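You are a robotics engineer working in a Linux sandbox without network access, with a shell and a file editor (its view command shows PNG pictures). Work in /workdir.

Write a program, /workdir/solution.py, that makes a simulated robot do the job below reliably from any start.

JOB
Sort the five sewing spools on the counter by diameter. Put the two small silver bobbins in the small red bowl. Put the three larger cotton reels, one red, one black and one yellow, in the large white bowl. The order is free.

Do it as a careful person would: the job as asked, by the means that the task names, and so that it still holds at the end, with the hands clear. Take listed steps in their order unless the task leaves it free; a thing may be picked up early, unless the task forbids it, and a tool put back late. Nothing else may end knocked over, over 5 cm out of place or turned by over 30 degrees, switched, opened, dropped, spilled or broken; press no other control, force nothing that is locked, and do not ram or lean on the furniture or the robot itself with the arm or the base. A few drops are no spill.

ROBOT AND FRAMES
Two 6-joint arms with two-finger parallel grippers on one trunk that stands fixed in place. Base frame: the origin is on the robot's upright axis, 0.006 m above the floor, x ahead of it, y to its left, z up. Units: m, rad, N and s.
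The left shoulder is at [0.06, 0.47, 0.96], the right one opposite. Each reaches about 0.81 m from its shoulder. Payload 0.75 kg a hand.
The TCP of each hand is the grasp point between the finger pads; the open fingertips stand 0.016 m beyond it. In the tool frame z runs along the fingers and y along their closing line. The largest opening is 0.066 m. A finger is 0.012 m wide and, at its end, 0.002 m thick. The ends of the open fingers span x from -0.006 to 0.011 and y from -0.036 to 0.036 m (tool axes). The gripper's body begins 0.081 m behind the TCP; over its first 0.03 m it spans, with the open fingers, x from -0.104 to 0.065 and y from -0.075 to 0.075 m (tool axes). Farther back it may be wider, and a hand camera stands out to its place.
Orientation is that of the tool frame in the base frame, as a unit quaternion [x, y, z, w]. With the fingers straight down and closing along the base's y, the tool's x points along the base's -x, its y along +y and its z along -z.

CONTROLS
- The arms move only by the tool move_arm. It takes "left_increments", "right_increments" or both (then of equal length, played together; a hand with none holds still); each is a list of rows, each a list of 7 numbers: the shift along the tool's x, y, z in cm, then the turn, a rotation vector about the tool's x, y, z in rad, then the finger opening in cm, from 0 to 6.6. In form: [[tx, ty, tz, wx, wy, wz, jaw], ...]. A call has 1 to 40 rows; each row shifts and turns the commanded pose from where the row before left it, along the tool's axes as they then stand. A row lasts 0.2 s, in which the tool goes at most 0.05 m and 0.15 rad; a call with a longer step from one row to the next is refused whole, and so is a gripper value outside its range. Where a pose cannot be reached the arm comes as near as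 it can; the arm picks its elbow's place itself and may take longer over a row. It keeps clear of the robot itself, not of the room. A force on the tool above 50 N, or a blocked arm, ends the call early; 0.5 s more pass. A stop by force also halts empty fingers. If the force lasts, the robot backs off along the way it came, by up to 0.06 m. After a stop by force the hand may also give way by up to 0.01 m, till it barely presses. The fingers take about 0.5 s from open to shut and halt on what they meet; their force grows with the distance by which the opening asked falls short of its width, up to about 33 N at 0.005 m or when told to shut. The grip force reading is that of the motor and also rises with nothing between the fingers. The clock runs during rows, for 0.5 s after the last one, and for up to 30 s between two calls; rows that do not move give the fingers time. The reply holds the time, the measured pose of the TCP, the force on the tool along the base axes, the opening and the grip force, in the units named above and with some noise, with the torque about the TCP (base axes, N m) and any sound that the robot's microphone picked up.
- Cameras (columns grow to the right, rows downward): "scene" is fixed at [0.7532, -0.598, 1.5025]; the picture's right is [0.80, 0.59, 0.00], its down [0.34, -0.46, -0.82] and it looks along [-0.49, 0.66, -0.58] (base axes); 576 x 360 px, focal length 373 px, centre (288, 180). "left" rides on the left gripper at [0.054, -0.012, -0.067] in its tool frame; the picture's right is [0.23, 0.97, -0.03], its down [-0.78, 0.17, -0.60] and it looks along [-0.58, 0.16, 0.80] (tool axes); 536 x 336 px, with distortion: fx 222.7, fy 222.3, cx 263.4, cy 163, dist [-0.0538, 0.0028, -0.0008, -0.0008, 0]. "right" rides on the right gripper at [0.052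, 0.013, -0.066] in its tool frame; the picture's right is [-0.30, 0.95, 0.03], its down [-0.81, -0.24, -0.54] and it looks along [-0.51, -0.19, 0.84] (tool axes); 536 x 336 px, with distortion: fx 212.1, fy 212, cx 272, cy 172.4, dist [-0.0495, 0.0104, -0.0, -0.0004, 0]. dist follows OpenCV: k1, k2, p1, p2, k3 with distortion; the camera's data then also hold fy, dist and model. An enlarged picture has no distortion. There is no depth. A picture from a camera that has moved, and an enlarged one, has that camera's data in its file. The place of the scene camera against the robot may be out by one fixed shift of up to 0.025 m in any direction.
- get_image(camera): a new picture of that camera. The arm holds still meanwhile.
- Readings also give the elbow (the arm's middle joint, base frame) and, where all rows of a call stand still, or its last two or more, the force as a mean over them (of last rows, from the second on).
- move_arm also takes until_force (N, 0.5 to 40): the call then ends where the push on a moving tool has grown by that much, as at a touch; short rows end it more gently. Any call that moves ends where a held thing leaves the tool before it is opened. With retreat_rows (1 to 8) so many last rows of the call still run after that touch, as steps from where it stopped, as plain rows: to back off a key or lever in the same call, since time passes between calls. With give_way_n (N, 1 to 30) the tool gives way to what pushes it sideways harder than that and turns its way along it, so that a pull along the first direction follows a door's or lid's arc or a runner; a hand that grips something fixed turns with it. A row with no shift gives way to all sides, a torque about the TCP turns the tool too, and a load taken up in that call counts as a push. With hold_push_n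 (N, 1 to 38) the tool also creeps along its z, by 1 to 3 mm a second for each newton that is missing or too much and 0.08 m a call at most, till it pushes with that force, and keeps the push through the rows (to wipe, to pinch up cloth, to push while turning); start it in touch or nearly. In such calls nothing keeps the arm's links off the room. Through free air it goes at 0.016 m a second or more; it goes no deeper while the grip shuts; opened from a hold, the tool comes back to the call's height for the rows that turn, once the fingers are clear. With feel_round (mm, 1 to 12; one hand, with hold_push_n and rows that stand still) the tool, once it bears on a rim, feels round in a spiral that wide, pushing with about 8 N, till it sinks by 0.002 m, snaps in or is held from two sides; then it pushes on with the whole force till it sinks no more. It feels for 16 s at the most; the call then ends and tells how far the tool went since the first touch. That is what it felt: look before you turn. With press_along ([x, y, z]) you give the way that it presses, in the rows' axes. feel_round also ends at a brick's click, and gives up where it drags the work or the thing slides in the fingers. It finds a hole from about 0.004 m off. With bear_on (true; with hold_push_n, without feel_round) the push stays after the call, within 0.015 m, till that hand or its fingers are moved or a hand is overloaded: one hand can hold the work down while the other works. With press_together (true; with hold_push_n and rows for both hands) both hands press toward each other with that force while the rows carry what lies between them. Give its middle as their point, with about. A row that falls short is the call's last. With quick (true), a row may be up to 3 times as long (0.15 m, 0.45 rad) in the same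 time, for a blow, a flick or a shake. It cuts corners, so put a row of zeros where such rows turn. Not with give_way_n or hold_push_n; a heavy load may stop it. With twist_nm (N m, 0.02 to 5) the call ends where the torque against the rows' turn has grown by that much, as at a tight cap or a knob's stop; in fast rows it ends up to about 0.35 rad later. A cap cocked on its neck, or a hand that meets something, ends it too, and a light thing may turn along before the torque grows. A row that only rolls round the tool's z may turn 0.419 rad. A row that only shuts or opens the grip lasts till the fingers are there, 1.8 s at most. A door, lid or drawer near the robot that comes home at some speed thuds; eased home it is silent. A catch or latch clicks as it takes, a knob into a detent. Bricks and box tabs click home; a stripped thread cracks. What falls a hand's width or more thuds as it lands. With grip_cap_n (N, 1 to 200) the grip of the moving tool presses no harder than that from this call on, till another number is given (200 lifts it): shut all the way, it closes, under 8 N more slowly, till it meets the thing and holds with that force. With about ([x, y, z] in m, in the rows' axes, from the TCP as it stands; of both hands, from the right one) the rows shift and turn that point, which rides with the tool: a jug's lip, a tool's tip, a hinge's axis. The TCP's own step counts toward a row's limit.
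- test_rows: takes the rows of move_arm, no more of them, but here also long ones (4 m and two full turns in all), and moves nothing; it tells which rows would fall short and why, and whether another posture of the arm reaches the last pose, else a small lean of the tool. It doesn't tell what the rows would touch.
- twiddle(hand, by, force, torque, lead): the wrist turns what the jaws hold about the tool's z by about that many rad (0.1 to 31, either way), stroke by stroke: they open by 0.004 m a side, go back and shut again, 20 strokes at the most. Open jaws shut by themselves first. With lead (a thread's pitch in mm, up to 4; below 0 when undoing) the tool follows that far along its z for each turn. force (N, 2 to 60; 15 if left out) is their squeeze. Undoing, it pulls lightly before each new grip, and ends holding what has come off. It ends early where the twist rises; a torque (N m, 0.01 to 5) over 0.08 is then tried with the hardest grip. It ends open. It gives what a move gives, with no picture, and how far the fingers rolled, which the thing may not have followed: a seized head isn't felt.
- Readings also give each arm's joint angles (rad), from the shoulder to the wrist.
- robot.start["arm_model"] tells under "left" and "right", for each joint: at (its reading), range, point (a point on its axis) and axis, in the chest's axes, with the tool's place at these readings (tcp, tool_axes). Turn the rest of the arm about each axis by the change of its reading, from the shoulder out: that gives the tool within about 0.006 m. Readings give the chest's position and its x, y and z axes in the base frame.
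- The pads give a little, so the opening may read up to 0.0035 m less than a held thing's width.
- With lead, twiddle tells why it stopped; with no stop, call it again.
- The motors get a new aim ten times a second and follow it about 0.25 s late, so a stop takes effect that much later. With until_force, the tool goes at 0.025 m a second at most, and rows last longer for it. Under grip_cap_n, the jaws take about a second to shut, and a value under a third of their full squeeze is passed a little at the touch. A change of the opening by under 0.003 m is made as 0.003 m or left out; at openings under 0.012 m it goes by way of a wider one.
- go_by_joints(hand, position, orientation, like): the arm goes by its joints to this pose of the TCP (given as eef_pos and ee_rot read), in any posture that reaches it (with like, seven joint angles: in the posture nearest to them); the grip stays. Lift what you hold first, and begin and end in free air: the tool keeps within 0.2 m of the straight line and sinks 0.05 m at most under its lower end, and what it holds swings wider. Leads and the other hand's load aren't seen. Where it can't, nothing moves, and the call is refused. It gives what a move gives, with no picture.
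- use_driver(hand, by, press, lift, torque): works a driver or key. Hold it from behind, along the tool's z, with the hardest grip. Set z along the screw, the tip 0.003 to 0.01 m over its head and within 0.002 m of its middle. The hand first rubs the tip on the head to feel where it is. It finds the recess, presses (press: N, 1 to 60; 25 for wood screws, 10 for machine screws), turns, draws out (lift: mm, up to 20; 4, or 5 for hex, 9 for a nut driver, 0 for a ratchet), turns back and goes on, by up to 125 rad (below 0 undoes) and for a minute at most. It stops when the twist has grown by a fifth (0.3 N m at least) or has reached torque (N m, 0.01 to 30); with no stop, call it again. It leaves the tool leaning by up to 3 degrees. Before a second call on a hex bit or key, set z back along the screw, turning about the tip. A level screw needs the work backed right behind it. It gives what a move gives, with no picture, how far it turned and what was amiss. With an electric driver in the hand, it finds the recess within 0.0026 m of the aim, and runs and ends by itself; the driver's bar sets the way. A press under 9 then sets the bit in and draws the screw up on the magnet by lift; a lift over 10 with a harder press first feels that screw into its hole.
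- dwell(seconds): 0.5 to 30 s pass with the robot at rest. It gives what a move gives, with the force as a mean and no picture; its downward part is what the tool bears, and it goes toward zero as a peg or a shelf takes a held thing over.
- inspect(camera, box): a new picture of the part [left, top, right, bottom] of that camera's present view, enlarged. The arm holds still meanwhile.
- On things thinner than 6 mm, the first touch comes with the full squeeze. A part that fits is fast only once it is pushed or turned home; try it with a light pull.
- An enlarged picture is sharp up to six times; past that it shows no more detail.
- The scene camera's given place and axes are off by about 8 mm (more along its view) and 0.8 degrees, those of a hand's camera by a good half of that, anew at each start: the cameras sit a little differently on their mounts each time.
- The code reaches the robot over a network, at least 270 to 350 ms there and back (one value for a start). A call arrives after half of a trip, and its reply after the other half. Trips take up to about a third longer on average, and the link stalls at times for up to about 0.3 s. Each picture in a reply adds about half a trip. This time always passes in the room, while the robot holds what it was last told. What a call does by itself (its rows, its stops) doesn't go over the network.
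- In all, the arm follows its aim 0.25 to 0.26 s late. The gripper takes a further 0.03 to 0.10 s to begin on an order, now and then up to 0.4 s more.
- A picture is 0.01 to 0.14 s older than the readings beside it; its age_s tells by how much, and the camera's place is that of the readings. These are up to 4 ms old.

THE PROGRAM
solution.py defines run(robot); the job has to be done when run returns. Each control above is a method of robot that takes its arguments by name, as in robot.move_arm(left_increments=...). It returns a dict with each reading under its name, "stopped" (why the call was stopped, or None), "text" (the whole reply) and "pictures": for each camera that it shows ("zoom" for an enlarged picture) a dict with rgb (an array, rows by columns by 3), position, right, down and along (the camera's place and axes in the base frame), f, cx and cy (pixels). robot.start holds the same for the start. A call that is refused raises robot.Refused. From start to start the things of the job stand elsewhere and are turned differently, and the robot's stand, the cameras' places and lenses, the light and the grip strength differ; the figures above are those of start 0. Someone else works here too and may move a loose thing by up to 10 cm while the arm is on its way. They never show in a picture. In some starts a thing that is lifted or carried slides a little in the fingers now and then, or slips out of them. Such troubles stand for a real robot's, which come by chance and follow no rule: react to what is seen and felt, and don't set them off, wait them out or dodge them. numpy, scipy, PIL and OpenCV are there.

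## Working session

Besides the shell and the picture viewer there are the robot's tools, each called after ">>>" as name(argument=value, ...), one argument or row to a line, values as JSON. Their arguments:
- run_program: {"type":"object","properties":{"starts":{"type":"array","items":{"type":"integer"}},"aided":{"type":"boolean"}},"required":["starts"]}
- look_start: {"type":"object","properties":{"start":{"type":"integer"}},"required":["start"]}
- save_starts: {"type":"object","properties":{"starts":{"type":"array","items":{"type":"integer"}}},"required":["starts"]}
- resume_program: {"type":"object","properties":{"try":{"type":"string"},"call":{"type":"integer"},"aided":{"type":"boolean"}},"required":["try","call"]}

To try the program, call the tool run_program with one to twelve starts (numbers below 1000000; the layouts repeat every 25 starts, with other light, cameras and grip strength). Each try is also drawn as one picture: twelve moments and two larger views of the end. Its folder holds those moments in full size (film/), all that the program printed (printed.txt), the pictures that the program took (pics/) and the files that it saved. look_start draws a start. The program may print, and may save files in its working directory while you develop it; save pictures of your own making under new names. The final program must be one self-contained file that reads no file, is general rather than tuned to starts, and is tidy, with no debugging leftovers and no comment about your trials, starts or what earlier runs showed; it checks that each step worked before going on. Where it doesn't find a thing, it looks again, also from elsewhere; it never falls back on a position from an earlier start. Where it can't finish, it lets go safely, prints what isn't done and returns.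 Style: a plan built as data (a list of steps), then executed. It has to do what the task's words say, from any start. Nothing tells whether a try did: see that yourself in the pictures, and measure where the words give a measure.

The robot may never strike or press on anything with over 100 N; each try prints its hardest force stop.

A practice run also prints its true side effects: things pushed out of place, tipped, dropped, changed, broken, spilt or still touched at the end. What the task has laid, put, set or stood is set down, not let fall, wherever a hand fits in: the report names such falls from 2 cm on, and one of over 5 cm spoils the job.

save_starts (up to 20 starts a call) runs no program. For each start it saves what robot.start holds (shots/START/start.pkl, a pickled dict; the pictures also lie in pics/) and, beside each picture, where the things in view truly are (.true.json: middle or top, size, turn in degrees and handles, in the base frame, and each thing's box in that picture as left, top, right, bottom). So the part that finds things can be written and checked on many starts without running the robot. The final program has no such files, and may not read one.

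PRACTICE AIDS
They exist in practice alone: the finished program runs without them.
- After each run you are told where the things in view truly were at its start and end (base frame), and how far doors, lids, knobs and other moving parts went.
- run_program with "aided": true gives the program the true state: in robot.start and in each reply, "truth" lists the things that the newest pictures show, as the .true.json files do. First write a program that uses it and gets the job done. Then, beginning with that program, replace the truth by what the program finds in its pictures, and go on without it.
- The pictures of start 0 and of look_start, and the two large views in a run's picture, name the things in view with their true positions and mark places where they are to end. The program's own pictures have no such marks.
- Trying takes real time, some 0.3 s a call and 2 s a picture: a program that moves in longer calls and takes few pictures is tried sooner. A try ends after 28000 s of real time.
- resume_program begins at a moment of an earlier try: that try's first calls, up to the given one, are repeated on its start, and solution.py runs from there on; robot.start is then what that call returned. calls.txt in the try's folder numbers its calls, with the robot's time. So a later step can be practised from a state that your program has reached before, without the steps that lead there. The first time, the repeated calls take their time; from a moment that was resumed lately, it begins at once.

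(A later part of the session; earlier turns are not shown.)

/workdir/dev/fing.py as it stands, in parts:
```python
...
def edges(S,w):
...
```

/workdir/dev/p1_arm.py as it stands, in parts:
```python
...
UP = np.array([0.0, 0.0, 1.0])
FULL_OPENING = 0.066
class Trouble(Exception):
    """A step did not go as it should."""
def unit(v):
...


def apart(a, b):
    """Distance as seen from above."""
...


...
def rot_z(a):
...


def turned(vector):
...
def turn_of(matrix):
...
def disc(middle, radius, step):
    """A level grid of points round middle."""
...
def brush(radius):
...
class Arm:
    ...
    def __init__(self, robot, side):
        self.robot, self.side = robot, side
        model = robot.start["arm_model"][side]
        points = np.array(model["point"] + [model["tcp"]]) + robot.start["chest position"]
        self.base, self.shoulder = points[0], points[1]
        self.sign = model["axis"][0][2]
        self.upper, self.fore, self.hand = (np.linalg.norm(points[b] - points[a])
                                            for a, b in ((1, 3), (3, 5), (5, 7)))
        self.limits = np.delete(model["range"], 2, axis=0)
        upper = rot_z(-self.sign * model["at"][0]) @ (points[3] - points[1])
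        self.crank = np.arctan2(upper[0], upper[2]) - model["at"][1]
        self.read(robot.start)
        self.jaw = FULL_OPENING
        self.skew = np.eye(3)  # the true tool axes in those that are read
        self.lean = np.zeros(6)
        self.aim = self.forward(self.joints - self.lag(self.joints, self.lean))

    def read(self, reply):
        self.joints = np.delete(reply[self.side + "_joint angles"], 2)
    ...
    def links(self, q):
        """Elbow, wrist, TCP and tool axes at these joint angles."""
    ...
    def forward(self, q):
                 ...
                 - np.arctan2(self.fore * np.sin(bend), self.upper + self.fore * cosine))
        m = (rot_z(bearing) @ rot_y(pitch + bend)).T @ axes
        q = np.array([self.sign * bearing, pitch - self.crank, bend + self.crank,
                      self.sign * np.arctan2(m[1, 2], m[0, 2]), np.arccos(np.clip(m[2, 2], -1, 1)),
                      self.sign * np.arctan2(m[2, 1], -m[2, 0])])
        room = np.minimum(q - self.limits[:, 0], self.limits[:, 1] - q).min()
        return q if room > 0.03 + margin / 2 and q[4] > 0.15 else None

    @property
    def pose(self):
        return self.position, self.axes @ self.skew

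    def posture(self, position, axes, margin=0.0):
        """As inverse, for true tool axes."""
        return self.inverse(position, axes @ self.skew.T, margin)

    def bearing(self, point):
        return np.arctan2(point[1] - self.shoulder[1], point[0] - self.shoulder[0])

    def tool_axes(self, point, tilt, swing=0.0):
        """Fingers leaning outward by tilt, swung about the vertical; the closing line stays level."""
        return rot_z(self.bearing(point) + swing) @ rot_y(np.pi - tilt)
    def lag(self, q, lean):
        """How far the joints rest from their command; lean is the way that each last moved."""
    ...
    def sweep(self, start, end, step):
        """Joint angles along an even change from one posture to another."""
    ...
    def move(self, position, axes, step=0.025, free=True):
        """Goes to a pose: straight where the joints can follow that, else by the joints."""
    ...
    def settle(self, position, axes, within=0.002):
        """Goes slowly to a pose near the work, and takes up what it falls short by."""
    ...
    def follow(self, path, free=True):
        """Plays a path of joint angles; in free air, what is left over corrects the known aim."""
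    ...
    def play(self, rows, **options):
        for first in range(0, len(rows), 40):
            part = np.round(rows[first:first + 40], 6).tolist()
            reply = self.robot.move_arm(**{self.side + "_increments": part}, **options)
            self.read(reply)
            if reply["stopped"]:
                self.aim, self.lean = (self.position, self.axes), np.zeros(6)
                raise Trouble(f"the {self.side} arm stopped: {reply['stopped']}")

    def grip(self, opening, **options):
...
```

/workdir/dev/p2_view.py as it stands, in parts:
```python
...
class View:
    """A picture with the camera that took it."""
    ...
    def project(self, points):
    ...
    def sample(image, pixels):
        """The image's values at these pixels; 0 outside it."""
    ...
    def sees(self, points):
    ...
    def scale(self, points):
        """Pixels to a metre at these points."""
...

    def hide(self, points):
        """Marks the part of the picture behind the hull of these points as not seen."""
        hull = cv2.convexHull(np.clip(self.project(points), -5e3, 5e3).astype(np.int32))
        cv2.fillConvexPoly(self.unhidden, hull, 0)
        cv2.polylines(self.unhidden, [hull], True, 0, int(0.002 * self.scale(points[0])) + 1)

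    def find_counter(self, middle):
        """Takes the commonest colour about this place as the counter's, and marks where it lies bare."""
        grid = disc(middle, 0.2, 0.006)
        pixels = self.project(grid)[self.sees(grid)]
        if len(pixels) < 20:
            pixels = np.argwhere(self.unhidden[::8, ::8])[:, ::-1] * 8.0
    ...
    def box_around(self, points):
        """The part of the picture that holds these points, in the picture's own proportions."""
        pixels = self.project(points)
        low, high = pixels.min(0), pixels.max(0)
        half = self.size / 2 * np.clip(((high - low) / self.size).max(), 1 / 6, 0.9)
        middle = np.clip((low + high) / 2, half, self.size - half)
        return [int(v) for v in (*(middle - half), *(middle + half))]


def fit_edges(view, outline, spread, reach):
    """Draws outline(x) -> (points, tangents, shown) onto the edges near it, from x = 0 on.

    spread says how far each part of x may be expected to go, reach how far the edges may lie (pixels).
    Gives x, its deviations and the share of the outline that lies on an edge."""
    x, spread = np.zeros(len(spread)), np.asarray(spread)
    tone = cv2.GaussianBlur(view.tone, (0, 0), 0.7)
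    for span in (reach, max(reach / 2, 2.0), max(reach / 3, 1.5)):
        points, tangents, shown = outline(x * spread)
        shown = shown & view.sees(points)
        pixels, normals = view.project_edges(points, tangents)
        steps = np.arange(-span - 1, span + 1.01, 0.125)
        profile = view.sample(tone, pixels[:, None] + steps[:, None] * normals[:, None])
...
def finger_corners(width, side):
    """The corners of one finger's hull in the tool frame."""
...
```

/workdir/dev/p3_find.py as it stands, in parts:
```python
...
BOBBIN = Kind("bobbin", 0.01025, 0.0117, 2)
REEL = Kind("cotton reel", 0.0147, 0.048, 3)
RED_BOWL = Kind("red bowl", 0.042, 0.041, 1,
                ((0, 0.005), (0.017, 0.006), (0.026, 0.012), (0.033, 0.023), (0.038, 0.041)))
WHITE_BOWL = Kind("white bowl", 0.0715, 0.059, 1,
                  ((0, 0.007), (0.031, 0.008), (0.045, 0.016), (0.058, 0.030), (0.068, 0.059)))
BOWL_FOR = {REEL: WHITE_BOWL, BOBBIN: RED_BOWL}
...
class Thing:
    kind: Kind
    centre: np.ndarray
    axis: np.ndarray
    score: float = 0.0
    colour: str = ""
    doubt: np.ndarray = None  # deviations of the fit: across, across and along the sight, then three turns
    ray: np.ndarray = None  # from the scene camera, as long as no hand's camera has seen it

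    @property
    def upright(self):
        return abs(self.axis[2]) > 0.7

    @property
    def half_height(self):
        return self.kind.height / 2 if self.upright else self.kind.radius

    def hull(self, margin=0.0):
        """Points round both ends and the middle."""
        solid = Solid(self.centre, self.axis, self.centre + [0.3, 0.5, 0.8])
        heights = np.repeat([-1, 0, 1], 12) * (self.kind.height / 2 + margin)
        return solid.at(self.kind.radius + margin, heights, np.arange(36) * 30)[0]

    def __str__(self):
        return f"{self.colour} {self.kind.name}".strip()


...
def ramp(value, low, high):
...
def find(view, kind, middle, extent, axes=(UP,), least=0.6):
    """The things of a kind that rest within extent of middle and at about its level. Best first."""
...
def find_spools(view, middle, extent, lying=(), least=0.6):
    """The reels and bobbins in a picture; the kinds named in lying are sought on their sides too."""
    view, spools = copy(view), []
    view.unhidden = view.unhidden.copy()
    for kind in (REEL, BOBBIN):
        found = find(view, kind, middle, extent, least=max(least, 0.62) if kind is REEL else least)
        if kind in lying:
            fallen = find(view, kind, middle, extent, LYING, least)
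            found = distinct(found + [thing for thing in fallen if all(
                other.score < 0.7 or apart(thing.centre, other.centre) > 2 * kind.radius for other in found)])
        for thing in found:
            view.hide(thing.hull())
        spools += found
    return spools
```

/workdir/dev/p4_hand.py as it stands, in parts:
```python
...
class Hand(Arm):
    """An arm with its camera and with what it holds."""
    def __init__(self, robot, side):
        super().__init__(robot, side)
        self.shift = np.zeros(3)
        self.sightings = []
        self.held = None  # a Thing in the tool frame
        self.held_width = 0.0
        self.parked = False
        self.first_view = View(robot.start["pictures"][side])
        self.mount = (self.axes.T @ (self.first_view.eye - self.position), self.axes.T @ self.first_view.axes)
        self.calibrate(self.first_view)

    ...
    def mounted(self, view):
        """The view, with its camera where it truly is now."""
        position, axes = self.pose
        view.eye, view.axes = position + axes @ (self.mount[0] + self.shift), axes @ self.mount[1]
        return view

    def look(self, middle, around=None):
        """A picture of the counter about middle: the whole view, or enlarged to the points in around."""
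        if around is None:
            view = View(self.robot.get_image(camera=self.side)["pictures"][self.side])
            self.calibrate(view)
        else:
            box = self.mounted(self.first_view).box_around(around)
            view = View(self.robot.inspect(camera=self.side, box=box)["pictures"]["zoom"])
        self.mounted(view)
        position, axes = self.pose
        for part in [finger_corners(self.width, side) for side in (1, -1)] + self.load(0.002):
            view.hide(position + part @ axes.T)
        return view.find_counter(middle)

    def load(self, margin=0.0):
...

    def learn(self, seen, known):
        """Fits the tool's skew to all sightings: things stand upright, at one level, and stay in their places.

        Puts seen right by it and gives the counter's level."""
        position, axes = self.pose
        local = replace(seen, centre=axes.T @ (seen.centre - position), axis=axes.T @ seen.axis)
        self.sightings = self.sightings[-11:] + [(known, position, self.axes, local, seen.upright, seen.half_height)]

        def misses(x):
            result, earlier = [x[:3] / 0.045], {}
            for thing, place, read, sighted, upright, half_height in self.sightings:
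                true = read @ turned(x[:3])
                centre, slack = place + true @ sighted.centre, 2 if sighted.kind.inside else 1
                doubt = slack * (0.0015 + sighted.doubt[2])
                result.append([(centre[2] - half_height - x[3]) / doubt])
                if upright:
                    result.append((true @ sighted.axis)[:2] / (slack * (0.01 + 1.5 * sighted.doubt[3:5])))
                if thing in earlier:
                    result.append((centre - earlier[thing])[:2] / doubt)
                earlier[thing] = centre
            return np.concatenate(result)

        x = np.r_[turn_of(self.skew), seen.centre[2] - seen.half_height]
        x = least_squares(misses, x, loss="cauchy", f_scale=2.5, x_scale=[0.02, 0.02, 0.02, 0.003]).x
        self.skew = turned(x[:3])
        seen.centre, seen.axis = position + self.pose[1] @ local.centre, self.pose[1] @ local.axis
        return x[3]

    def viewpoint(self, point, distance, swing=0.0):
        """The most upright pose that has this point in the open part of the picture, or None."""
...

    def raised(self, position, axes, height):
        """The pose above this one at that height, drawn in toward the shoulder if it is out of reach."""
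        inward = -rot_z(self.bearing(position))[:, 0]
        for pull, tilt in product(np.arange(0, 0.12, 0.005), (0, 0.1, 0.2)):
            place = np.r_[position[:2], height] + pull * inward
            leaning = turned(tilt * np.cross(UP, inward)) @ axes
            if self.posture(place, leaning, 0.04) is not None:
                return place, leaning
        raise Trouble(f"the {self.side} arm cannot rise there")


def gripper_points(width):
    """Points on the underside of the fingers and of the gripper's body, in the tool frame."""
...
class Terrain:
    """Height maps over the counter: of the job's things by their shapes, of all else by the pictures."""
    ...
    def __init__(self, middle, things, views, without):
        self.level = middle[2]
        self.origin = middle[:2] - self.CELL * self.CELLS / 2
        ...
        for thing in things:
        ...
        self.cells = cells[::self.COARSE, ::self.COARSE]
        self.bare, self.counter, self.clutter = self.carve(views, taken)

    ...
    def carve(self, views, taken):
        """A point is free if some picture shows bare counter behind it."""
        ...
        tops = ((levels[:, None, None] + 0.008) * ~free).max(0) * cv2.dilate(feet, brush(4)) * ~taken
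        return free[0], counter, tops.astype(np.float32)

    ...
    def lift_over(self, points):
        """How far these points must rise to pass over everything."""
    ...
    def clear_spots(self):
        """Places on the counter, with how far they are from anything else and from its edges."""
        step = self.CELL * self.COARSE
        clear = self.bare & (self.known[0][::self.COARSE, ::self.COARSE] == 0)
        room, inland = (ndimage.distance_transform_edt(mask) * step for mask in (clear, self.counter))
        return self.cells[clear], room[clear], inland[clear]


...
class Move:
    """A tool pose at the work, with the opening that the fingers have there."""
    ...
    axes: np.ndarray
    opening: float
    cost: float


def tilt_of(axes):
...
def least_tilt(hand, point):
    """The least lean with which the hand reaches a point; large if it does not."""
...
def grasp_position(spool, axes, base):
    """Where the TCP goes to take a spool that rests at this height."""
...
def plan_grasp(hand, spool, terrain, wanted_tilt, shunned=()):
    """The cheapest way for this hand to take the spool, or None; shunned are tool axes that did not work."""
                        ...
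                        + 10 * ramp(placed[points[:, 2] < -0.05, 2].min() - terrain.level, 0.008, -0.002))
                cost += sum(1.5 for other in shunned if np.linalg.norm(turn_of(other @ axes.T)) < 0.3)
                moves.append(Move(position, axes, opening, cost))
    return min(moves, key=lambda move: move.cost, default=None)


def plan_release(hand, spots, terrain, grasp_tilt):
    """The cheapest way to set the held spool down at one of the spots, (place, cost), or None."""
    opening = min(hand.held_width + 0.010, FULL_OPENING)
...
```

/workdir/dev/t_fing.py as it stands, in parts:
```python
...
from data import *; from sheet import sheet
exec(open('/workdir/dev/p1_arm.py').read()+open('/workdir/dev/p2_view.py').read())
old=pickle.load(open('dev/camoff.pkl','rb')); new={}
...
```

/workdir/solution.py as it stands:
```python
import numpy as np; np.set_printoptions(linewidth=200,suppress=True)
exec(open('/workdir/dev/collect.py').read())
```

```bash
cd /workdir && python3 - <<'E'
import re
def sub(f,a,b):
    s=open(f).read(); assert s.count(a)==1,(f,a,s.count(a)); open(f,'w').write(s.replace(a,b))
f='dev/p1_arm.py'
sub(f,'''        self.lean = np.zeros(6)
        self.aim = self.forward(self.joints - self.lag(self.joints, self.lean))

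''','''        self.aim_anew()

    def aim_anew(self):
        """Reckons the commanded pose from the readings alone."""
        self.lean = np.zeros(6)
        self.aim = self.forward(self.joints - self.lag(self.joints, self.lean))

''')
sub(f,'''                self.aim, self.lean = (self.position, self.axes), np.zeros(6)
''','''                self.aim_anew()
''')
f='dev/p2_view.py'
sub(f,'''    def hide(self, points):
        """Marks the part of the picture behind the hull of these points as not seen."""
        hull = cv2.convexHull(np.clip(self.project(points), -5e3, 5e3).astype(np.int32))
        cv2.fillConvexPoly(self.unhidden, hull, 0)
        cv2.polylines(self.unhidden, [hull], True, 0, int(0.002 * self.scale(points[0])) + 1)

    def find_counter(self, middle):
        """Takes the commonest colour about this place as the counter's, and marks where it lies bare."""
        grid = disc(middle, 0.2, 0.006)
        pixels = self.project(grid)[self.sees(grid)]
''','''    def without(self, bodies):
        """This view, with what lies behind the bodies (each a set of points) marked as not seen."""
        view = copy(self)
        view.unhidden = self.unhidden.copy()
        for points in bodies:
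            points = points[(points - self.eye) @ self.axes[:, 2] > 0.005]
            if len(points):
                hull = cv2.convexHull(np.clip(self.project(points), -2e4, 2e4).astype(np.int32))
                cv2.fillConvexPoly(view.unhidden, hull, 0)
                cv2.polylines(view.unhidden, [hull], True, 0, int(0.002 * self.scale(points[0])) + 1)
        return view

    def find_counter(self, middle, things=()):
        """Takes the commonest colour between the things here as the counter's, and marks where it lies bare."""
        grid = disc(middle, 0.2, 0.006)
        pixels = self.project(grid)[self.without(thing.hull() for thing in things).sees(grid)]
''')
sub(f,'''        return [int(v) for v in (*(middle - half), *(middle + half))]

''','''        return [int(v) for v in (*(middle - half), *(middle + half))]

    def tiles(self, middle, extent, pixel):
        """Overlapping boxes round middle, nearest first, each enlarged till a pixel spans so many metres."""
        points = disc(middle, extent, 0.03)
        pixels = np.clip(self.project(points), 0, self.size)
        size = self.size * np.clip(self.scale(middle) * pixel, 1 / 6, 0.9)
        low = np.minimum(pixels.min(0), self.size - size)
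        high = np.maximum(pixels.max(0) - size, low)
        counts = np.ceil((high - low) / (0.85 * size)).astype(int) + 1
        corners = sorted(np.array(list(product(*map(np.linspace, low, high, counts)))),
                         key=lambda corner: apart(corner + size / 2, self.project(middle)))
        return [[int(v) for v in (*corner, *(corner + size))] for corner in corners]

''')
f='dev/p3_find.py'
sub(f,'''    ray: np.ndarray = None  # from the scene camera, as long as no hand's camera has seen it
''','''    measured: bool = False  # whether a hand's camera has seen it from close by
''')
sub(f,'''    def hull(self, margin=0.0):
''','''    @property
    def top(self):
        return self.centre + self.half_height * UP

    def hull(self, margin=0.0):
''')
sub(f,'''    view, spools = copy(view), []
    view.unhidden = view.unhidden.copy()
''','''    spools = []
''')
sub(f,'''        for thing in found:
            view.hide(thing.hull())
''','''        view = view.without(thing.hull() for thing in found)
''')
f='dev/p4_hand.py'
sub(f,'''    def look(self, middle, around=None):
        """A picture of the counter about middle: the whole view, or enlarged to the points in around."""
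''','''    def look(self, around=None):
        """A picture of the whole view, or enlarged to the points in around."""
''')
sub(f,'''        self.mounted(view)
        position, axes = self.pose
        for part in [finger_corners(self.width, side) for side in (1, -1)] + self.load(0.002):
            view.hide(position + part @ axes.T)
        return view.find_counter(middle)
''','''        position, axes = self.pose
        parts = [finger_corners(self.width, side) for side in (1, -1)] + self.load(0.002)
        return self.mounted(view).without(position + part @ axes.T for part in parts)
''')
sub(f,'''        self.bare, self.counter, self.clutter = self.carve(views, taken)''','''        self.bare, self.clutter = self.carve(views, taken)''')
sub(f,'''        return free[0], counter, tops.astype(np.float32)''','''        return free[0], tops.astype(np.float32)''')
sub(f,'''        """Places on the counter, with how far they are from anything else and from its edges."""
        step = self.CELL * self.COARSE
        clear = self.bare & (self.known[0][::self.COARSE, ::self.COARSE] == 0)
        room, inland = (ndimage.distance_transform_edt(mask) * step for mask in (clear, self.counter))
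        return self.cells[clear], room[clear], inland[clear]
''','''        """The bare places on the counter, and the room round each."""
        clear = (cv2.morphologyEx(self.bare.astype(np.uint8), cv2.MORPH_CLOSE, brush(1))
                 & (self.known[0][::self.COARSE, ::self.COARSE] == 0)) > 0
        return self.cells[clear], ndimage.distance_transform_edt(clear)[clear] * self.CELL * self.COARSE
''')
sub(f,'''    opening: float
    cost: float
''','''    opening: float
    cost: float
    width: float = 0.0  # of the spool between the fingers
''')
sub(f,'''shunned if np.linalg.norm(turn_of(other @ axes.T)) < 0.3)
                moves.append(Move(position, axes, opening, cost))''','''shunned if np.linalg.norm(turn_of(other @ axes.T)) < 0.3)
                moves.append(Move(position, axes, opening, cost, width))''')
E
cat > dev/p5_counter.py <<'E'


# ---------------------------------------------------------------- what is where

class Counter:
    """What is known of the counter and of the things on it."""

    def __init__(self, robot, hands):
        self.robot = robot
        self.ahead = np.mean([hand.base for hand in hands], 0) + [0.42, 0, 0]
        self.level = self.ahead[2]
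        self.things = []  # bowls and loose spools
        self.sorted = []  # spools in their bowl
        self.views = []
        self.footing = []  # places that are known to bear something
        self.fallen = set()  # kinds of spool that may lie on their sides

    def bowl(self, kind):
        return max((thing for thing in self.things if thing.kind is kind),
                   key=lambda thing: thing.score + thing.measured, default=None)

    def lacking(self, kind):
        """How many spools of this kind have not been seen in their bowl."""
        return max(kind.count - sum(spool.measured for spool in self.sorted if spool.kind is kind), 0)

    def loose(self, kind):
        spools = [thing for thing in self.things if thing.kind is kind]
        return sorted(spools, key=lambda spool: -spool.score)[:self.lacking(kind)]

    def below(self, point):
        return np.r_[point[:2], self.level]

    @property
    def middle(self):
        bowls = [self.bowl(kind) for kind in BOWL_FOR.values()]
        return self.below(np.mean([bowl.centre if bowl else self.ahead for bowl in bowls], 0))

    def terrain(self, without=None):
        return Terrain(self.middle, self.things + self.sorted, self.views[-20:], without)

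    def prepared(self, view, place):
        return view.find_counter(self.below(place), self.things)

    def in_its_bowl(self, spool):
        bowl = self.bowl(BOWL_FOR.get(spool.kind))
        return bowl is not None and apart(spool.centre, bowl.centre) < bowl.kind.radius - 0.004

    def update(self, thing, seen):
        """Moves a known thing to where it was seen; what is in a bowl goes with it."""
        for spool in self.sorted:
            if BOWL_FOR[spool.kind] is thing.kind:
                spool.centre = spool.centre + (seen.centre - thing.centre) * [1, 1, 0]
        thing.centre, thing.axis = seen.centre, UP if seen.upright else seen.axis
        thing.score = max(thing.score, seen.score)

    def merge(self, view, found, keep_within=0.0):
        """Takes in what a picture shows; measured things keep their place if it shows them this near."""
        for seen in found:
            sight = seen.centre - view.eye
            seen.centre = view.eye + sight * (self.level + seen.half_height - view.eye[2]) / sight[2]
        new, known = [seen for seen in found if not self.in_its_bowl(seen)], list(self.things)
        for thing, seen in sorted(product(known, new), key=lambda pair: apart(pair[0].centre, pair[1].centre)):
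            distance = apart(thing.centre, seen.centre)
            has_left = thing.kind.inside or view.sample(view.bare, view.project(thing.centre)) > 0.5
            if thing.kind is seen.kind and thing in known and seen in new and distance < (0.13 if has_left else 0.04):
                known.remove(thing)
                new.remove(seen)
                if distance > keep_within * thing.measured:
                    self.update(thing, seen)
        self.things += new

    def search_scene(self):
        """Looks for the bowls in the scene picture, and for the spools in enlarged parts of it."""
        scene = View(self.robot.get_image(camera="scene")["pictures"]["scene"])
        for offset in (0, -0.35, 0.35):
            place = self.below(self.ahead + [0, offset, 0])
            self.prepared(scene, place)
            for kind in BOWL_FOR.values():
                self.merge(scene, find(scene, kind, place, 0.45, least=0.5)[:1], 0.04)
        for box in scene.tiles(self.middle, 0.4, 0.0008):
            if all(sum(spool.score > 0.65 for spool in self.loose(kind)) == self.lacking(kind) for kind in BOWL_FOR):
                break
            tile = self.prepared(View(self.robot.inspect(camera="scene", box=box)["pictures"]["zoom"]), self.middle)
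            self.merge(tile, find_spools(tile, self.middle, 0.42, self.fallen, 0.56), 0.04)

    def take_in(self, view, place):
        place = self.below(place)
        for kind in BOWL_FOR.values():
            self.merge(view, find(view, kind, place, 0.25, least=0.7)[:1], 0.006)
        spools = find_spools(view, place, 0.2, self.fallen, 0.65)
        self.merge(view, spools, 0.004)
        self.footing += [spool.centre for spool in spools if spool.score > 0.8]

    def glance(self, hand, place):
        """Takes in all that a hand's camera shows about a place."""
        view = self.prepared(hand.look(), place)
        self.take_in(view, place)
        self.views.append(view)
        return view

    def examine(self, hand, thing):
        """Finds a thing again with a hand's camera and measures it."""
        view, skew = self.glance(hand, thing.centre), hand.skew
        for reach in (0.015, 0.045):
            zoom, place = self.prepared(hand.look(thing.hull(reach)), thing.centre), self.below(thing.centre)
            found = (find(zoom, thing.kind, place, reach) if thing.kind.inside
                     else find_spools(zoom, place, reach + 0.04, self.fallen & {thing.kind}, 0.64))
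            found = [seen for seen in found if seen.kind is thing.kind and apart(seen.centre, place) < reach]
            if found:
                break
        else:
            self.things.remove(thing)
            raise Trouble(f"the {thing} is not where it was")
        seen = min(found, key=lambda seen: apart(seen.centre, place))
        self.level = hand.learn(seen, thing)
        if np.linalg.norm(turn_of(hand.skew @ skew.T)) > 0.01:
            self.take_in(hand.mounted(view), place)
        self.update(thing, seen)
        thing.measured = True
        self.footing.append(thing.centre)

    def count_in(self, hand, bowl):
        """Looks into a bowl; spools that were put there and are not seen stay known, but unconfirmed."""
        kind = next(kind for kind in BOWL_FOR if BOWL_FOR[kind] is bowl.kind)
        zoom = self.prepared(hand.look(bowl.hull(0.01)), bowl.centre)
        zoom.calm[:], zoom.bare[:] = 1, 0
        floor = self.below(bowl.centre) + bowl.kind.inside[1][1] * UP
        found = [replace(seen, measured=True)
                 for seen in find_spools(zoom, floor, 0.6 * bowl.kind.radius, {kind}, 0.5) if seen.kind is kind]
        before = sorted((spool for spool in self.sorted if spool.kind is kind),
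                        key=lambda spool: min((apart(spool.centre, seen.centre) for seen in found), default=0))
        self.sorted = ([spool for spool in self.sorted if spool.kind is not kind] + found
                       + [replace(spool, measured=False) for spool in before[len(found):]])
E
cat > dev/p6_job.py <<'E'


# ---------------------------------------------------------------- the job

ROUNDS = 45
TRIES_FOR_EACH = 6
CLEARANCE = 0.012
TRAVEL_HEIGHT = 0.125
STEEPEST_IN_BOWL = {REEL: np.radians(36), BOBBIN: np.radians(26)}


@dataclass
class Step:
    action: str  # a method of Job
    hand: Hand = None
    thing: Thing = None
    taker: Hand = None  # the hand that takes a spool on from the counter, if it does not go straight to its bowl
    place: np.ndarray = None


def effort(hand, point):
    return least_tilt(hand, point + 0.04 * UP) + 0.01 * apart(point, hand.shoulder)


class Job:
    def __init__(self, robot):
        self.hands = [Hand(robot, side) for side in ("left", "right")]
        self.counter = Counter(robot, self.hands)
        self.failed_grasps = {}
        self.searches = 0

    # ------------------------------------------------------------ planning

    def plan(self):
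        """The steps that are left, as things are known now."""
        counter = self.counter
        for hand in self.hands:
            if hand.held:
                return [Step("set_down", hand, hand.spool, hand)]
        bowls = [bowl for bowl in map(counter.bowl, BOWL_FOR.values()) if bowl]
        steps = [Step("check_bowl", self.nearest_hand(bowl.top), bowl) for bowl in bowls[::-1] if not bowl.measured]
        if steps:
            return steps + [Step("look_over", self.nearest_hand(counter.middle), place=counter.middle)]
        for kind, bowl_kind in BOWL_FOR.items():
            spools = [spool for spool in counter.loose(kind)
                      if counter.bowl(bowl_kind) and len(self.failed_grasps.get(spool, ())) < TRIES_FOR_EACH]
            for spool in sorted(spools, key=lambda spool: effort(self.nearest_hand(spool.top), spool.top)):
                steps += self.route(spool, counter.bowl(bowl_kind))
        if steps or not any(map(counter.lacking, BOWL_FOR)):
            return steps
        self.searches += 1
        return self.search_plan(bowls)[self.searches - 1:self.searches]

    def nearest_hand(self, point):
        return min(self.hands, key=lambda hand: apart(point, hand.shoulder))

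    def route(self, spool, bowl):
        """One hand takes the spool to its bowl if it can do so fairly upright; else it goes by way of the counter."""
        def both_ends(hand):
            return max(effort(hand, spool.top), effort(hand, bowl.top))

        carrier, taker = min(self.hands, key=both_ends), self.nearest_hand(bowl.top)
        if both_ends(carrier) <= max(STEEPEST_IN_BOWL[spool.kind], effort(taker, bowl.top) + 0.1):
            return [Step("pick", carrier, spool), Step("put", carrier, spool)]
        giver = self.nearest_hand(spool.top)
        return [Step("pick", giver, spool, taker), Step("set_down", giver, spool, taker),
                Step("pick", taker, spool), Step("put", taker, spool)]

    def search_plan(self, bowls):
        """Ever wider looks for what is missing."""
        middle = self.counter.middle
        ring = [middle + radius * rot_z(angle)[:, 0] for radius, count in ((0, 1), (0.16, 6), (0.32, 10))
                for angle in np.pi / 2 + np.arange(count) * 2 * np.pi / count]
        return ([Step("survey")] + [Step("check_bowl", self.nearest_hand(bowl.top), bowl) for bowl in bowls]
                + [Step("look_over", self.nearest_hand(place), place=place) for place in ring
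                   if self.nearest_hand(place).viewpoint(place, 0.18)] + [Step("survey")])

    def meeting_places(self, terrain, giver, taker):
        """Roomy places, with their costs, that both hands reach and that lie among the places known to bear."""
        places, room = terrain.clear_spots()
        footing = cv2.convexHull(np.float32(self.counter.footing)[:, :2].copy())
        outside = -np.array([cv2.pointPolygonTest(footing, tuple(place), True) for place in places])
        costs = (4 * ramp(room, 0.065, 0.02) ** 2 + 40 * np.maximum(outside, 0) + apart(places, self.counter.middle)
                 + sum(weight * ramp(apart(places, hand.shoulder), 0.5, 0.9) ** 2
                       for hand, weight in ((giver, 6), (taker, 12))))
        chosen = []
        for i in np.argsort(costs)[:400]:
            if len(chosen) < 10 and all(apart(places[i], place) > 0.02 for place, _ in chosen):
                chosen.append((self.counter.below(places[i]), costs[i]))
        return chosen

    def places_in(self, bowl, hand):
        """Places on a bowl's floor, with their costs; the first ones leave room for the spools to come."""
        radius, angles = (0.021, (30, -90, 150)) if bowl.kind is WHITE_BOWL else (0.0105, (0, 180))
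        places = [(radius, angle, 0.6 * i) for i, angle in enumerate(angles)]
        places += [(1.2 * radius, angle, 2.0) for angle in range(0, 360, 30)] + [(0, 0, 2.5)]
        return [(bowl.centre + distance * rot_z(hand.bearing(bowl.centre) + np.radians(angle))[:, 0], cost)
                for distance, angle, cost in places]

    # ------------------------------------------------------------ moving about

    def travel(self, hand, position, axes, stay_up=False):
        """Goes up, across and down to a pose, clear of all that stands on the counter."""
        for other in self.hands:
            if other is not hand and not other.parked:
                self.park(other)
        hand.parked = False
        terrain, (start, start_axes) = self.counter.terrain(), hand.pose
        points = np.vstack([gripper_points(max(hand.jaw, hand.width))] + hand.load())
        turn = turn_of(axes @ start_axes.T)
        lift = CLEARANCE + terrain.lift_over(np.array([
            self.counter.below(start + s * (position - start)) + points @ (turned(s * turn) @ start_axes).T
            for s in np.linspace(0, 1, 40)]))
        if not hand.held and apart(start, position) > 0.12:
            lift = max(lift, TRAVEL_HEIGHT)
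        height = terrain.level + lift
        if start[2] < height - 0.004:
            hand.move(*hand.raised(start, start_axes, height), 0.015)
        if position[2] < height - 0.004:
            hand.move(*hand.raised(position, axes, height))
            if stay_up:
                return
        hand.move(position, axes)

    def go_and_look(self, hand, point, distance):
        pose = hand.viewpoint(point, distance)
        if pose is None:
            raise Trouble(f"the {hand.side} hand cannot get a view of that place")
        if hand.position[2] < self.counter.level + 0.09:
            hand.move(*hand.raised(*hand.pose, self.counter.level + 0.1), 0.015)
        hand.jaw = FULL_OPENING
        self.travel(hand, *pose)

    def park(self, hand, bearing=0.0):
        position, axes = hand.rest_pose(bearing)
        if hand.position[2] < self.counter.level + 0.15:
            hand.move(*hand.raised(*hand.pose, self.counter.level + 0.16), 0.02)
        hand.jaw = hand.jaw if hand.held else FULL_OPENING
        hand.follow(hand.sweep(hand.joints, hand.posture(position, axes), 0.04))
        hand.parked = bearing == 0

    def lower_and_open(self, hand, release):
        """Sets the held spool down and lets go; gives where it is."""
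        hand.settle(release.position, release.axes)
        hand.check_hold()
        position, axes = hand.pose
        spool = hand.spool
        spool.centre, spool.axis = position + axes @ hand.held.centre, axes @ hand.held.axis
        hand.grip(release.opening)
        hand.held = None
        return spool

    # ------------------------------------------------------------ the steps

    def survey(self, step):
        """Turns both arms out of the scene camera's sight and searches its picture."""
        for hand in self.hands:
            self.park(hand, hand.bearing_clear_of(self.counter.scene_eye, disc(self.counter.middle, 0.35, 0.05)))
        self.counter.search_scene()

    def look_over(self, step):
        self.go_and_look(step.hand, step.place, 0.18)
        self.counter.glance(step.hand, step.place)

    def check_bowl(self, step):
        self.go_and_look(step.hand, step.thing.top, 0.1)
        self.counter.examine(step.hand, step.thing)
        self.counter.count_in(step.hand, step.thing)

    def pick(self, step):
        hand, spool, counter = step.hand, step.thing, self.counter
        failed = self.failed_grasps.setdefault(spool, [])
        failed.append(np.eye(3))
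        self.go_and_look(hand, spool.top, 0.11)
        counter.examine(hand, spool)
        goal = (self.meeting_places(counter.terrain(spool), hand, step.taker)[0][0] if step.taker
                else counter.bowl(BOWL_FOR[spool.kind]).top)
        for _ in range(3):
            grasp = plan_grasp(hand, spool, counter.terrain(spool), effort(hand, goal), failed)
            if grasp is None:
                raise Trouble(f"the {hand.side} hand does not reach the {spool}")
            hand.jaw, planned_at = grasp.opening, spool.centre
            self.travel(hand, *hand.raised(grasp.position, grasp.axes, spool.top[2] + 0.045))
            counter.examine(hand, spool)
            if apart(spool.centre, planned_at) < 0.008:
                break
        else:
            raise Trouble(f"the {spool} does not keep still")
        failed[-1] = grasp.axes
        position = grasp_position(spool, grasp.axes, spool.centre[2] - spool.half_height)
        hand.move(*hand.raised(position, grasp.axes, spool.top[2] + 0.024), 0.01)
        hand.settle(position, grasp.axes)
        hand.take(spool, grasp.width)
        counter.things.remove(spool)
        failed.pop()

    def carry(self, hand, places, look):
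        """Takes the held spool above the best of places(terrain), looks, and sets it down there."""
        release = None
        for _ in range(4):
            terrain, earlier = self.counter.terrain(), release
            release = plan_release(hand, places(terrain), terrain, hand.grasp_tilt, earlier)
            if release is None:
                raise Trouble(f"the {hand.side} hand finds no place for the {hand.spool}")
            if earlier and release.is_near(earlier):
                hand.move(*hand.raised(release.position, release.axes, hand.position[2] - 0.008), 0.01)
                return self.lower_and_open(hand, release)
            self.travel(hand, *hand.raised(release.position, release.axes, release.position[2] + 0.03), stay_up=True)
            hand.check_hold()
            look()
        raise Trouble(f"the place for the {hand.spool} does not keep still")

    def set_down(self, step):
        hand, counter = step.hand, self.counter
        counter.things.append(self.carry(hand, lambda terrain: self.meeting_places(terrain, hand, step.taker),
                                         lambda: counter.glance(hand, hand.position)))

    def put(self, step):
        hand, counter = step.hand, self.counter
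        bowl, lacking = counter.bowl(BOWL_FOR[step.thing.kind]), counter.lacking(step.thing.kind)
        spool = self.carry(hand, lambda terrain: self.places_in(bowl, hand), lambda: counter.examine(hand, bowl))
        counter.sorted.append(replace(spool, measured=False))
        self.searches = 0
        self.check_bowl(replace(step, thing=bowl))
        if counter.lacking(spool.kind) >= lacking:
            raise Trouble(f"the {spool} is not seen in the {bowl}")

    # ------------------------------------------------------------ when a step fails, and at the end

    def recover(self):
        """Notes a spool that has left the fingers, so that it is sought below them first."""
        for hand in self.hands:
            if hand.held and not hand.still_holds():
                spool, hand.held = hand.spool, None
                spool.centre = self.counter.below(hand.position) + spool.half_height * UP
                spool.measured = False
                self.counter.things.append(spool)
                self.counter.fallen.add(spool.kind)
                self.searches = 0

    def finish(self, step):
        for hand in self.hands:
            if not hand.parked:
                self.park(hand)

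    def execute(self, plan):
        for step in plan:
            getattr(self, step.action)(step)


def run(robot):
    job = Job(robot)
    for _ in range(ROUNDS):
        try:
            job.recover()
            plan = job.plan()
            if not plan:
                break
            job.execute(plan)
        except (Trouble, robot.Refused) as trouble:
            print(f"Planning anew: {trouble}.")
    job.finish(None)
    for kind, bowl_kind in BOWL_FOR.items():
        if job.counter.lacking(kind):
            print(f"Not done: {job.counter.lacking(kind)} {kind.name}(s) not seen in the {bowl_kind.name}.")
E
python3 - <<'E'
def sub(f,a,b):
    s=open(f).read(); assert s.count(a)==1,(f,a,s.count(a)); open(f,'w').write(s.replace(a,b))
f='/workdir/dev/p4_hand.py'
sub(f,'''        self.held = None  # a Thing in the tool frame
        self.held_width = 0.0
''','''        self.spool = self.held = None  # what it took last; the same in the tool frame, while it is held
        self.held_width = self.grasp_tilt = 0.0
''')
sub(f,'''    def learn(self, seen, known):''','''    def take(self, spool, width):
        """Shuts the fingers on a spool that should be this wide."""
        opening = self.jaw
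        self.grip(0)
        if not width - 0.008 < self.width < width + 0.002:
            self.grip(opening)
            raise Trouble(f"the {self.side} hand missed the {spool}")
        position, axes = self.pose
        self.spool, self.held_width, self.grasp_tilt = spool, self.width, tilt_of(axes)
        self.held = replace(spool, centre=axes.T @ (spool.centre - position) * [1, 0, 1], axis=axes.T @ spool.axis)

    def check_hold(self):
        if self.width < 0.5 * self.held_width:
            raise Trouble(f"the {self.spool} has slipped out of the {self.side} hand")

    def still_holds(self):
        self.grip(self.jaw)
        return self.jaw == 0 and self.width > 0.5 * self.held_width

    def learn(self, seen, known):''')
sub(f,'''    def raised(self, position, axes, height):''','''    def rest_pose(self, bearing):
        """Drawn back and high, turned inward by bearing."""
        position = self.shoulder + rot_z(self.sign * bearing) @ [0.24, 0, 0.2]
        return position, self.tool_axes(position, 0)

    def bearing_clear_of(self, eye, points):
        """The bearing of the rest pose in which the arm hides the fewest of these points from a camera."""
        def hidden(bearing):
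            joints = [self.shoulder, *self.links(self.posture(*self.rest_pose(bearing)))[:3]]
            body = np.concatenate([np.linspace(a, b, 8) for a, b in zip(joints, joints[1:])]) - eye
            gaps = np.linalg.norm(np.cross(unit(points - eye)[:, None], body), axis=-1).min(1)
            return (gaps < 0.07).mean() + 0.01 * bearing

        return min((0.0, 0.5, 1.0, 1.35), key=hidden)

    def raised(self, position, axes, height):''')
sub(f,'''    width: float = 0.0  # of the spool between the fingers
''','''    width: float = 0.0  # of the spool between the fingers

    def is_near(self, other):
        return apart(self.position, other.position) < 0.008 and np.linalg.norm(turn_of(self.axes @ other.axes.T)) < 0.1
''')
sub(f,'''def plan_release(hand, spots, terrain, grasp_tilt):
    """The cheapest way to set the held spool down at one of the spots, (place, cost), or None."""''','''def plan_release(hand, spots, terrain, grasp_tilt, earlier):
    """The cheapest way to set the held spool down at one of the spots, (place, cost), or None.

    An earlier choice is kept unless another is clearly better."""''')
sub(f,'''            moves.append(Move(position, axes, opening, cost))
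    return min(moves, key=lambda move: move.cost, default=None)
''','''            moves.append(Move(position, axes, opening, cost))
    return min(moves, key=lambda move: move.cost - 1.5 * bool(earlier and move.is_near(earlier)), default=None)
''')
f='/workdir/dev/p5_counter.py'
sub(f,'''        self.robot = robot
''','''        self.robot = robot
        self.scene_eye = np.array(robot.start["pictures"]["scene"]["position"])
''')
E
cat > dev/debug.py <<'E'

# ---- development harness (not part of the solution)
import pickle, time, traceback
np.set_printoptions(linewidth=200, suppress=True, precision=1)
_N={'bobbin':BOBBIN,'cotton reel':REEL,'dip bowl':RED_BOWL,'cereal bowl':WHITE_BOWL}
_S=dict(calls=0,truth=[],clock=0); _V=[]; _F=open('log.txt','w')
def L(*a): print(f"[{_S['calls']} {_S['clock']:.0f}s]",*a,file=_F,flush=True)
def mm(v): return (np.asarray(v)*1000).round(1)
class _Spy:
    def __init__(s,r): s.r=r; s.start=r.start; s.Refused=r.Refused
    def __getattr__(s,n):
        def f(**k):
            rep=getattr(s.r,n)(**k); _S['calls']+=1; _S['clock']=rep.get('clock',_S['clock'])
            if rep.get('pictures'): _S['truth']=rep.get('truth',[]); _S['pic']=list(rep['pictures'].values())[0]
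            if rep.get('stopped') or 'sound' in rep.get('text','') or 'thud' in rep.get('text',''): L('   !!',rep['stopped'],[l for l in rep['text'].split('\n') if 'sound' in l or 'thud' in l or 'width' in l or 'contact' in l])
            return rep
        return f
def _true(t):
    T=[u for u in _S['truth'] if _N.get(u['name']) is t.kind]
    return min(T,key=lambda u:apart(u['centre'],t.centre)) if T else None
def _d(t):
    u=_true(t)
    return f"{t.kind.name[:3]}{'' if t.upright else '(lying)'} {mm(t.centre).round()} s{t.score:.2f}"+(f" err{mm(t.centre-u['centre'])} t{u.get('tilt')}" if u else '')
def _wrap(o,n,after=None,before=None):
    g=isinstance(o,dict); f=o[n] if g else getattr(o,n)
    def w(*a,**k):
        if before: before(*a,**k)
        r=f(*a,**k)
        if after: after(r,*a,**k)
        return r
    o.__setitem__(n,w) if g else setattr(o,n,w)
def _keep(v,c,*a):
    _V.append(dict(call=_S['calls'],jpg=cv2.imencode('.jpg',v.rgb.astype(np.uint8)[...,::-1],[cv2.IMWRITE_JPEG_QUALITY,98,cv2.IMWRITE_JPEG_SAMPLING_FACTOR,cv2.IMWRITE_JPEG_SAMPLING_FACTOR_444])[1],
      pic={k:x for k,x in _S['pic'].items() if k!='rgb'},eye=v.eye,axes=v.axes,unhidden=np.packbits(v.unhidden>0),truth=_S['truth'],place=c.below(a[1]),
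      things=[(t.kind.name,t.centre,t.axis) for t in c.things],by=[f.name for f in traceback.extract_stack()]))
_wrap(Counter,'prepared',_keep)
for _n in('survey','look_over','check_bowl','pick','put','set_down'):
    _wrap(Job,_n,before=lambda j,s,n=_n:L(n.upper(),s.hand and s.hand.side,s.thing and _d(s.thing)[:28],s.taker and s.taker.side,s.place))
_wrap(Counter,'search_scene',lambda r,c:L('  scene:',' | '.join(_d(t).split('err')[0] for t in c.things)))
_wrap(Job,'look_over',lambda r,j,s:L('  known:',' | '.join(_d(t) for t in j.counter.things)))
_wrap(Counter,'examine',lambda r,c,h,t,*a:L('  seen',_d(t),'level',mm(c.level),'skew',np.degrees(turn_of(h.skew))))
_wrap(Counter,'count_in',lambda r,c,h,b:L('  in bowl:',' | '.join(_d(t)+('' if t.measured else ' UNSEEN') for t in c.sorted if BOWL_FOR[t.kind] is b.kind)))
def _mv(n):
    def f(m,h,*a):
        if m: L(f"  {n} tilt {np.degrees(tilt_of(m.axes)):.0f} swing {(np.degrees(np.arctan2(-m.axes[0,1],m.axes[1,1])-h.bearing(m.position))+180)%360-180:.0f} open {m.opening*1000:.0f} cost {m.cost:.2f} at {mm(m.position).round()}")
    return f
_wrap(globals(),'plan_grasp',_mv('grasp')); _wrap(globals(),'plan_release',_mv('release'))
_wrap(Arm,'settle',lambda r,h,p,a,*x:L('  settled',mm(h.position-p),np.degrees(turn_of(h.pose[1]@a.T))))
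_wrap(Hand,'take',lambda r,h,*a:L('  took',mm(h.width),mm(h.held.centre)))
_wrap(Job,'travel',lambda r,j,h,*a,**k:h.held and L('  carried at',mm(h.position[2]-j.counter.level),'w',mm(h.width)))
_run=run
def run(robot):
    global print
    import builtins
    def print(*a,**k):
        builtins.print(*a,**k)
        if 'file' not in k: L('>>',*a)
    t=time.process_time()
    try: _run(_Spy(robot))
    except Exception: L(traceback.format_exc()); raise
    finally:
        pickle.dump(_V,open('views.pkl','wb')); print('calls',_S['calls'],'clock',_S['clock'],'cpu',round(time.process_time()-t))
E
cat > dev/build.sh <<'E'
#!/bin/sh
cd /workdir; cat dev/p[1-9]_*.py > solution.py
[ "$1" = final ] || cat dev/debug.py >> solution.py
python3 -m py_compile solution.py; rm -rf __pycache__; wc -l solution.py
E
chmod +x dev/build.sh; sed -i 's/^ROUNDS = 45/ROUNDS = 10/' dev/p6_job.py; dev/build.sh
```

```text
1393 solution.py
```

>>> run_program(
  starts=[0],
  aided=true,
)

```text
start 0: the program ran to its end; ended at 354 s after 168 calls; force stops 0; side effects: bobbin is still touched; picture: runs/008_start0/film.png
truly, at the start (base frame, m): bobbin middle [0.512, -0.065, 0.91], turned 82.0 degrees; dip bowl middle [0.472, -0.277, 0.925], turned 173.0 degrees; bobbin middle [0.449, 0.059, 0.91], turned -62.0 degrees; cotton reel middle [0.622, 0.008, 0.928], turned 120.0 degrees; cereal bowl middle [0.417, 0.256, 0.934], turned 101.0 degrees; cotton reel middle [0.518, 0.229, 0.928], turned 10.0 degrees; cotton reel middle [0.533, 0.172, 0.928], turned -124.0 degrees; milk jug middle [0.603, 0.256, 0.952], turned 178.0 degrees
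truly, at the end (base frame, m): bobbin middle [0.483, -0.272, 0.917], turned 64.0 degrees; dip bowl middle [0.472, -0.277, 0.925], turned 173.0 degrees; bobbin middle [0.3, -0.445, 1.151], turned -112.0 degrees; cotton reel middle [0.622, 0.008, 0.928], turned 120.0 degrees; cereal bowl middle [0.417, 0.256, 0.934], turned 101.0 degrees; cotton reel middle [0.438, 0.254, 0.935], turned -2.0 degrees; cotton reel middle [0.402, 0.238, 0.935], turned -80.0 degrees; decaf pod middle [0.629, 0.478, 0.923], turned 175.0 degrees; intense pod middle [0.625, 0.524, 0.923], turned 135.0 degrees; single origin pod middle [0.633, 0.432, 0.923], turned -145.0 degrees; mild pod middle [0.622, 0.57, 0.923], turned 95.0 degrees; pod tray middle [0.65, 0.503, 0.91], turned -85.0 degrees; milk jug middle [0.603, 0.256, 0.952], turned 178.0 degrees; decaf pod middle [0.675, 0.482, 0.923], turned -25.0 degrees; intense pod middle [0.671, 0.528, 0.923], turned -65.0 degrees
truly, parts that move: baking cabinet top drawer slides from 0 (shut) to 420 (open) mm: 0 at the start, 0 to 0 on the way, 0 at the end
Planning anew: the red cotton reel is not where it was.
Planning anew: the bobbin is not seen in the red bowl.
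Planning anew: the red cotton reel is not where it was.
Planning anew: the bobbin is not where it was.
Planning anew: the red cotton reel is not where it was.
Planning anew: the red cotton reel is not where it was.
solution.py:359: RuntimeWarning: invalid value encountered in sqrt
  doubt = np.sqrt(np.diag(np.linalg.inv(fit.jac.T @ fit.jac))) * spread
Not done: 1 cotton reel(s) not seen in the white bowl.
calls 168 clock 353.5 cpu 108
```

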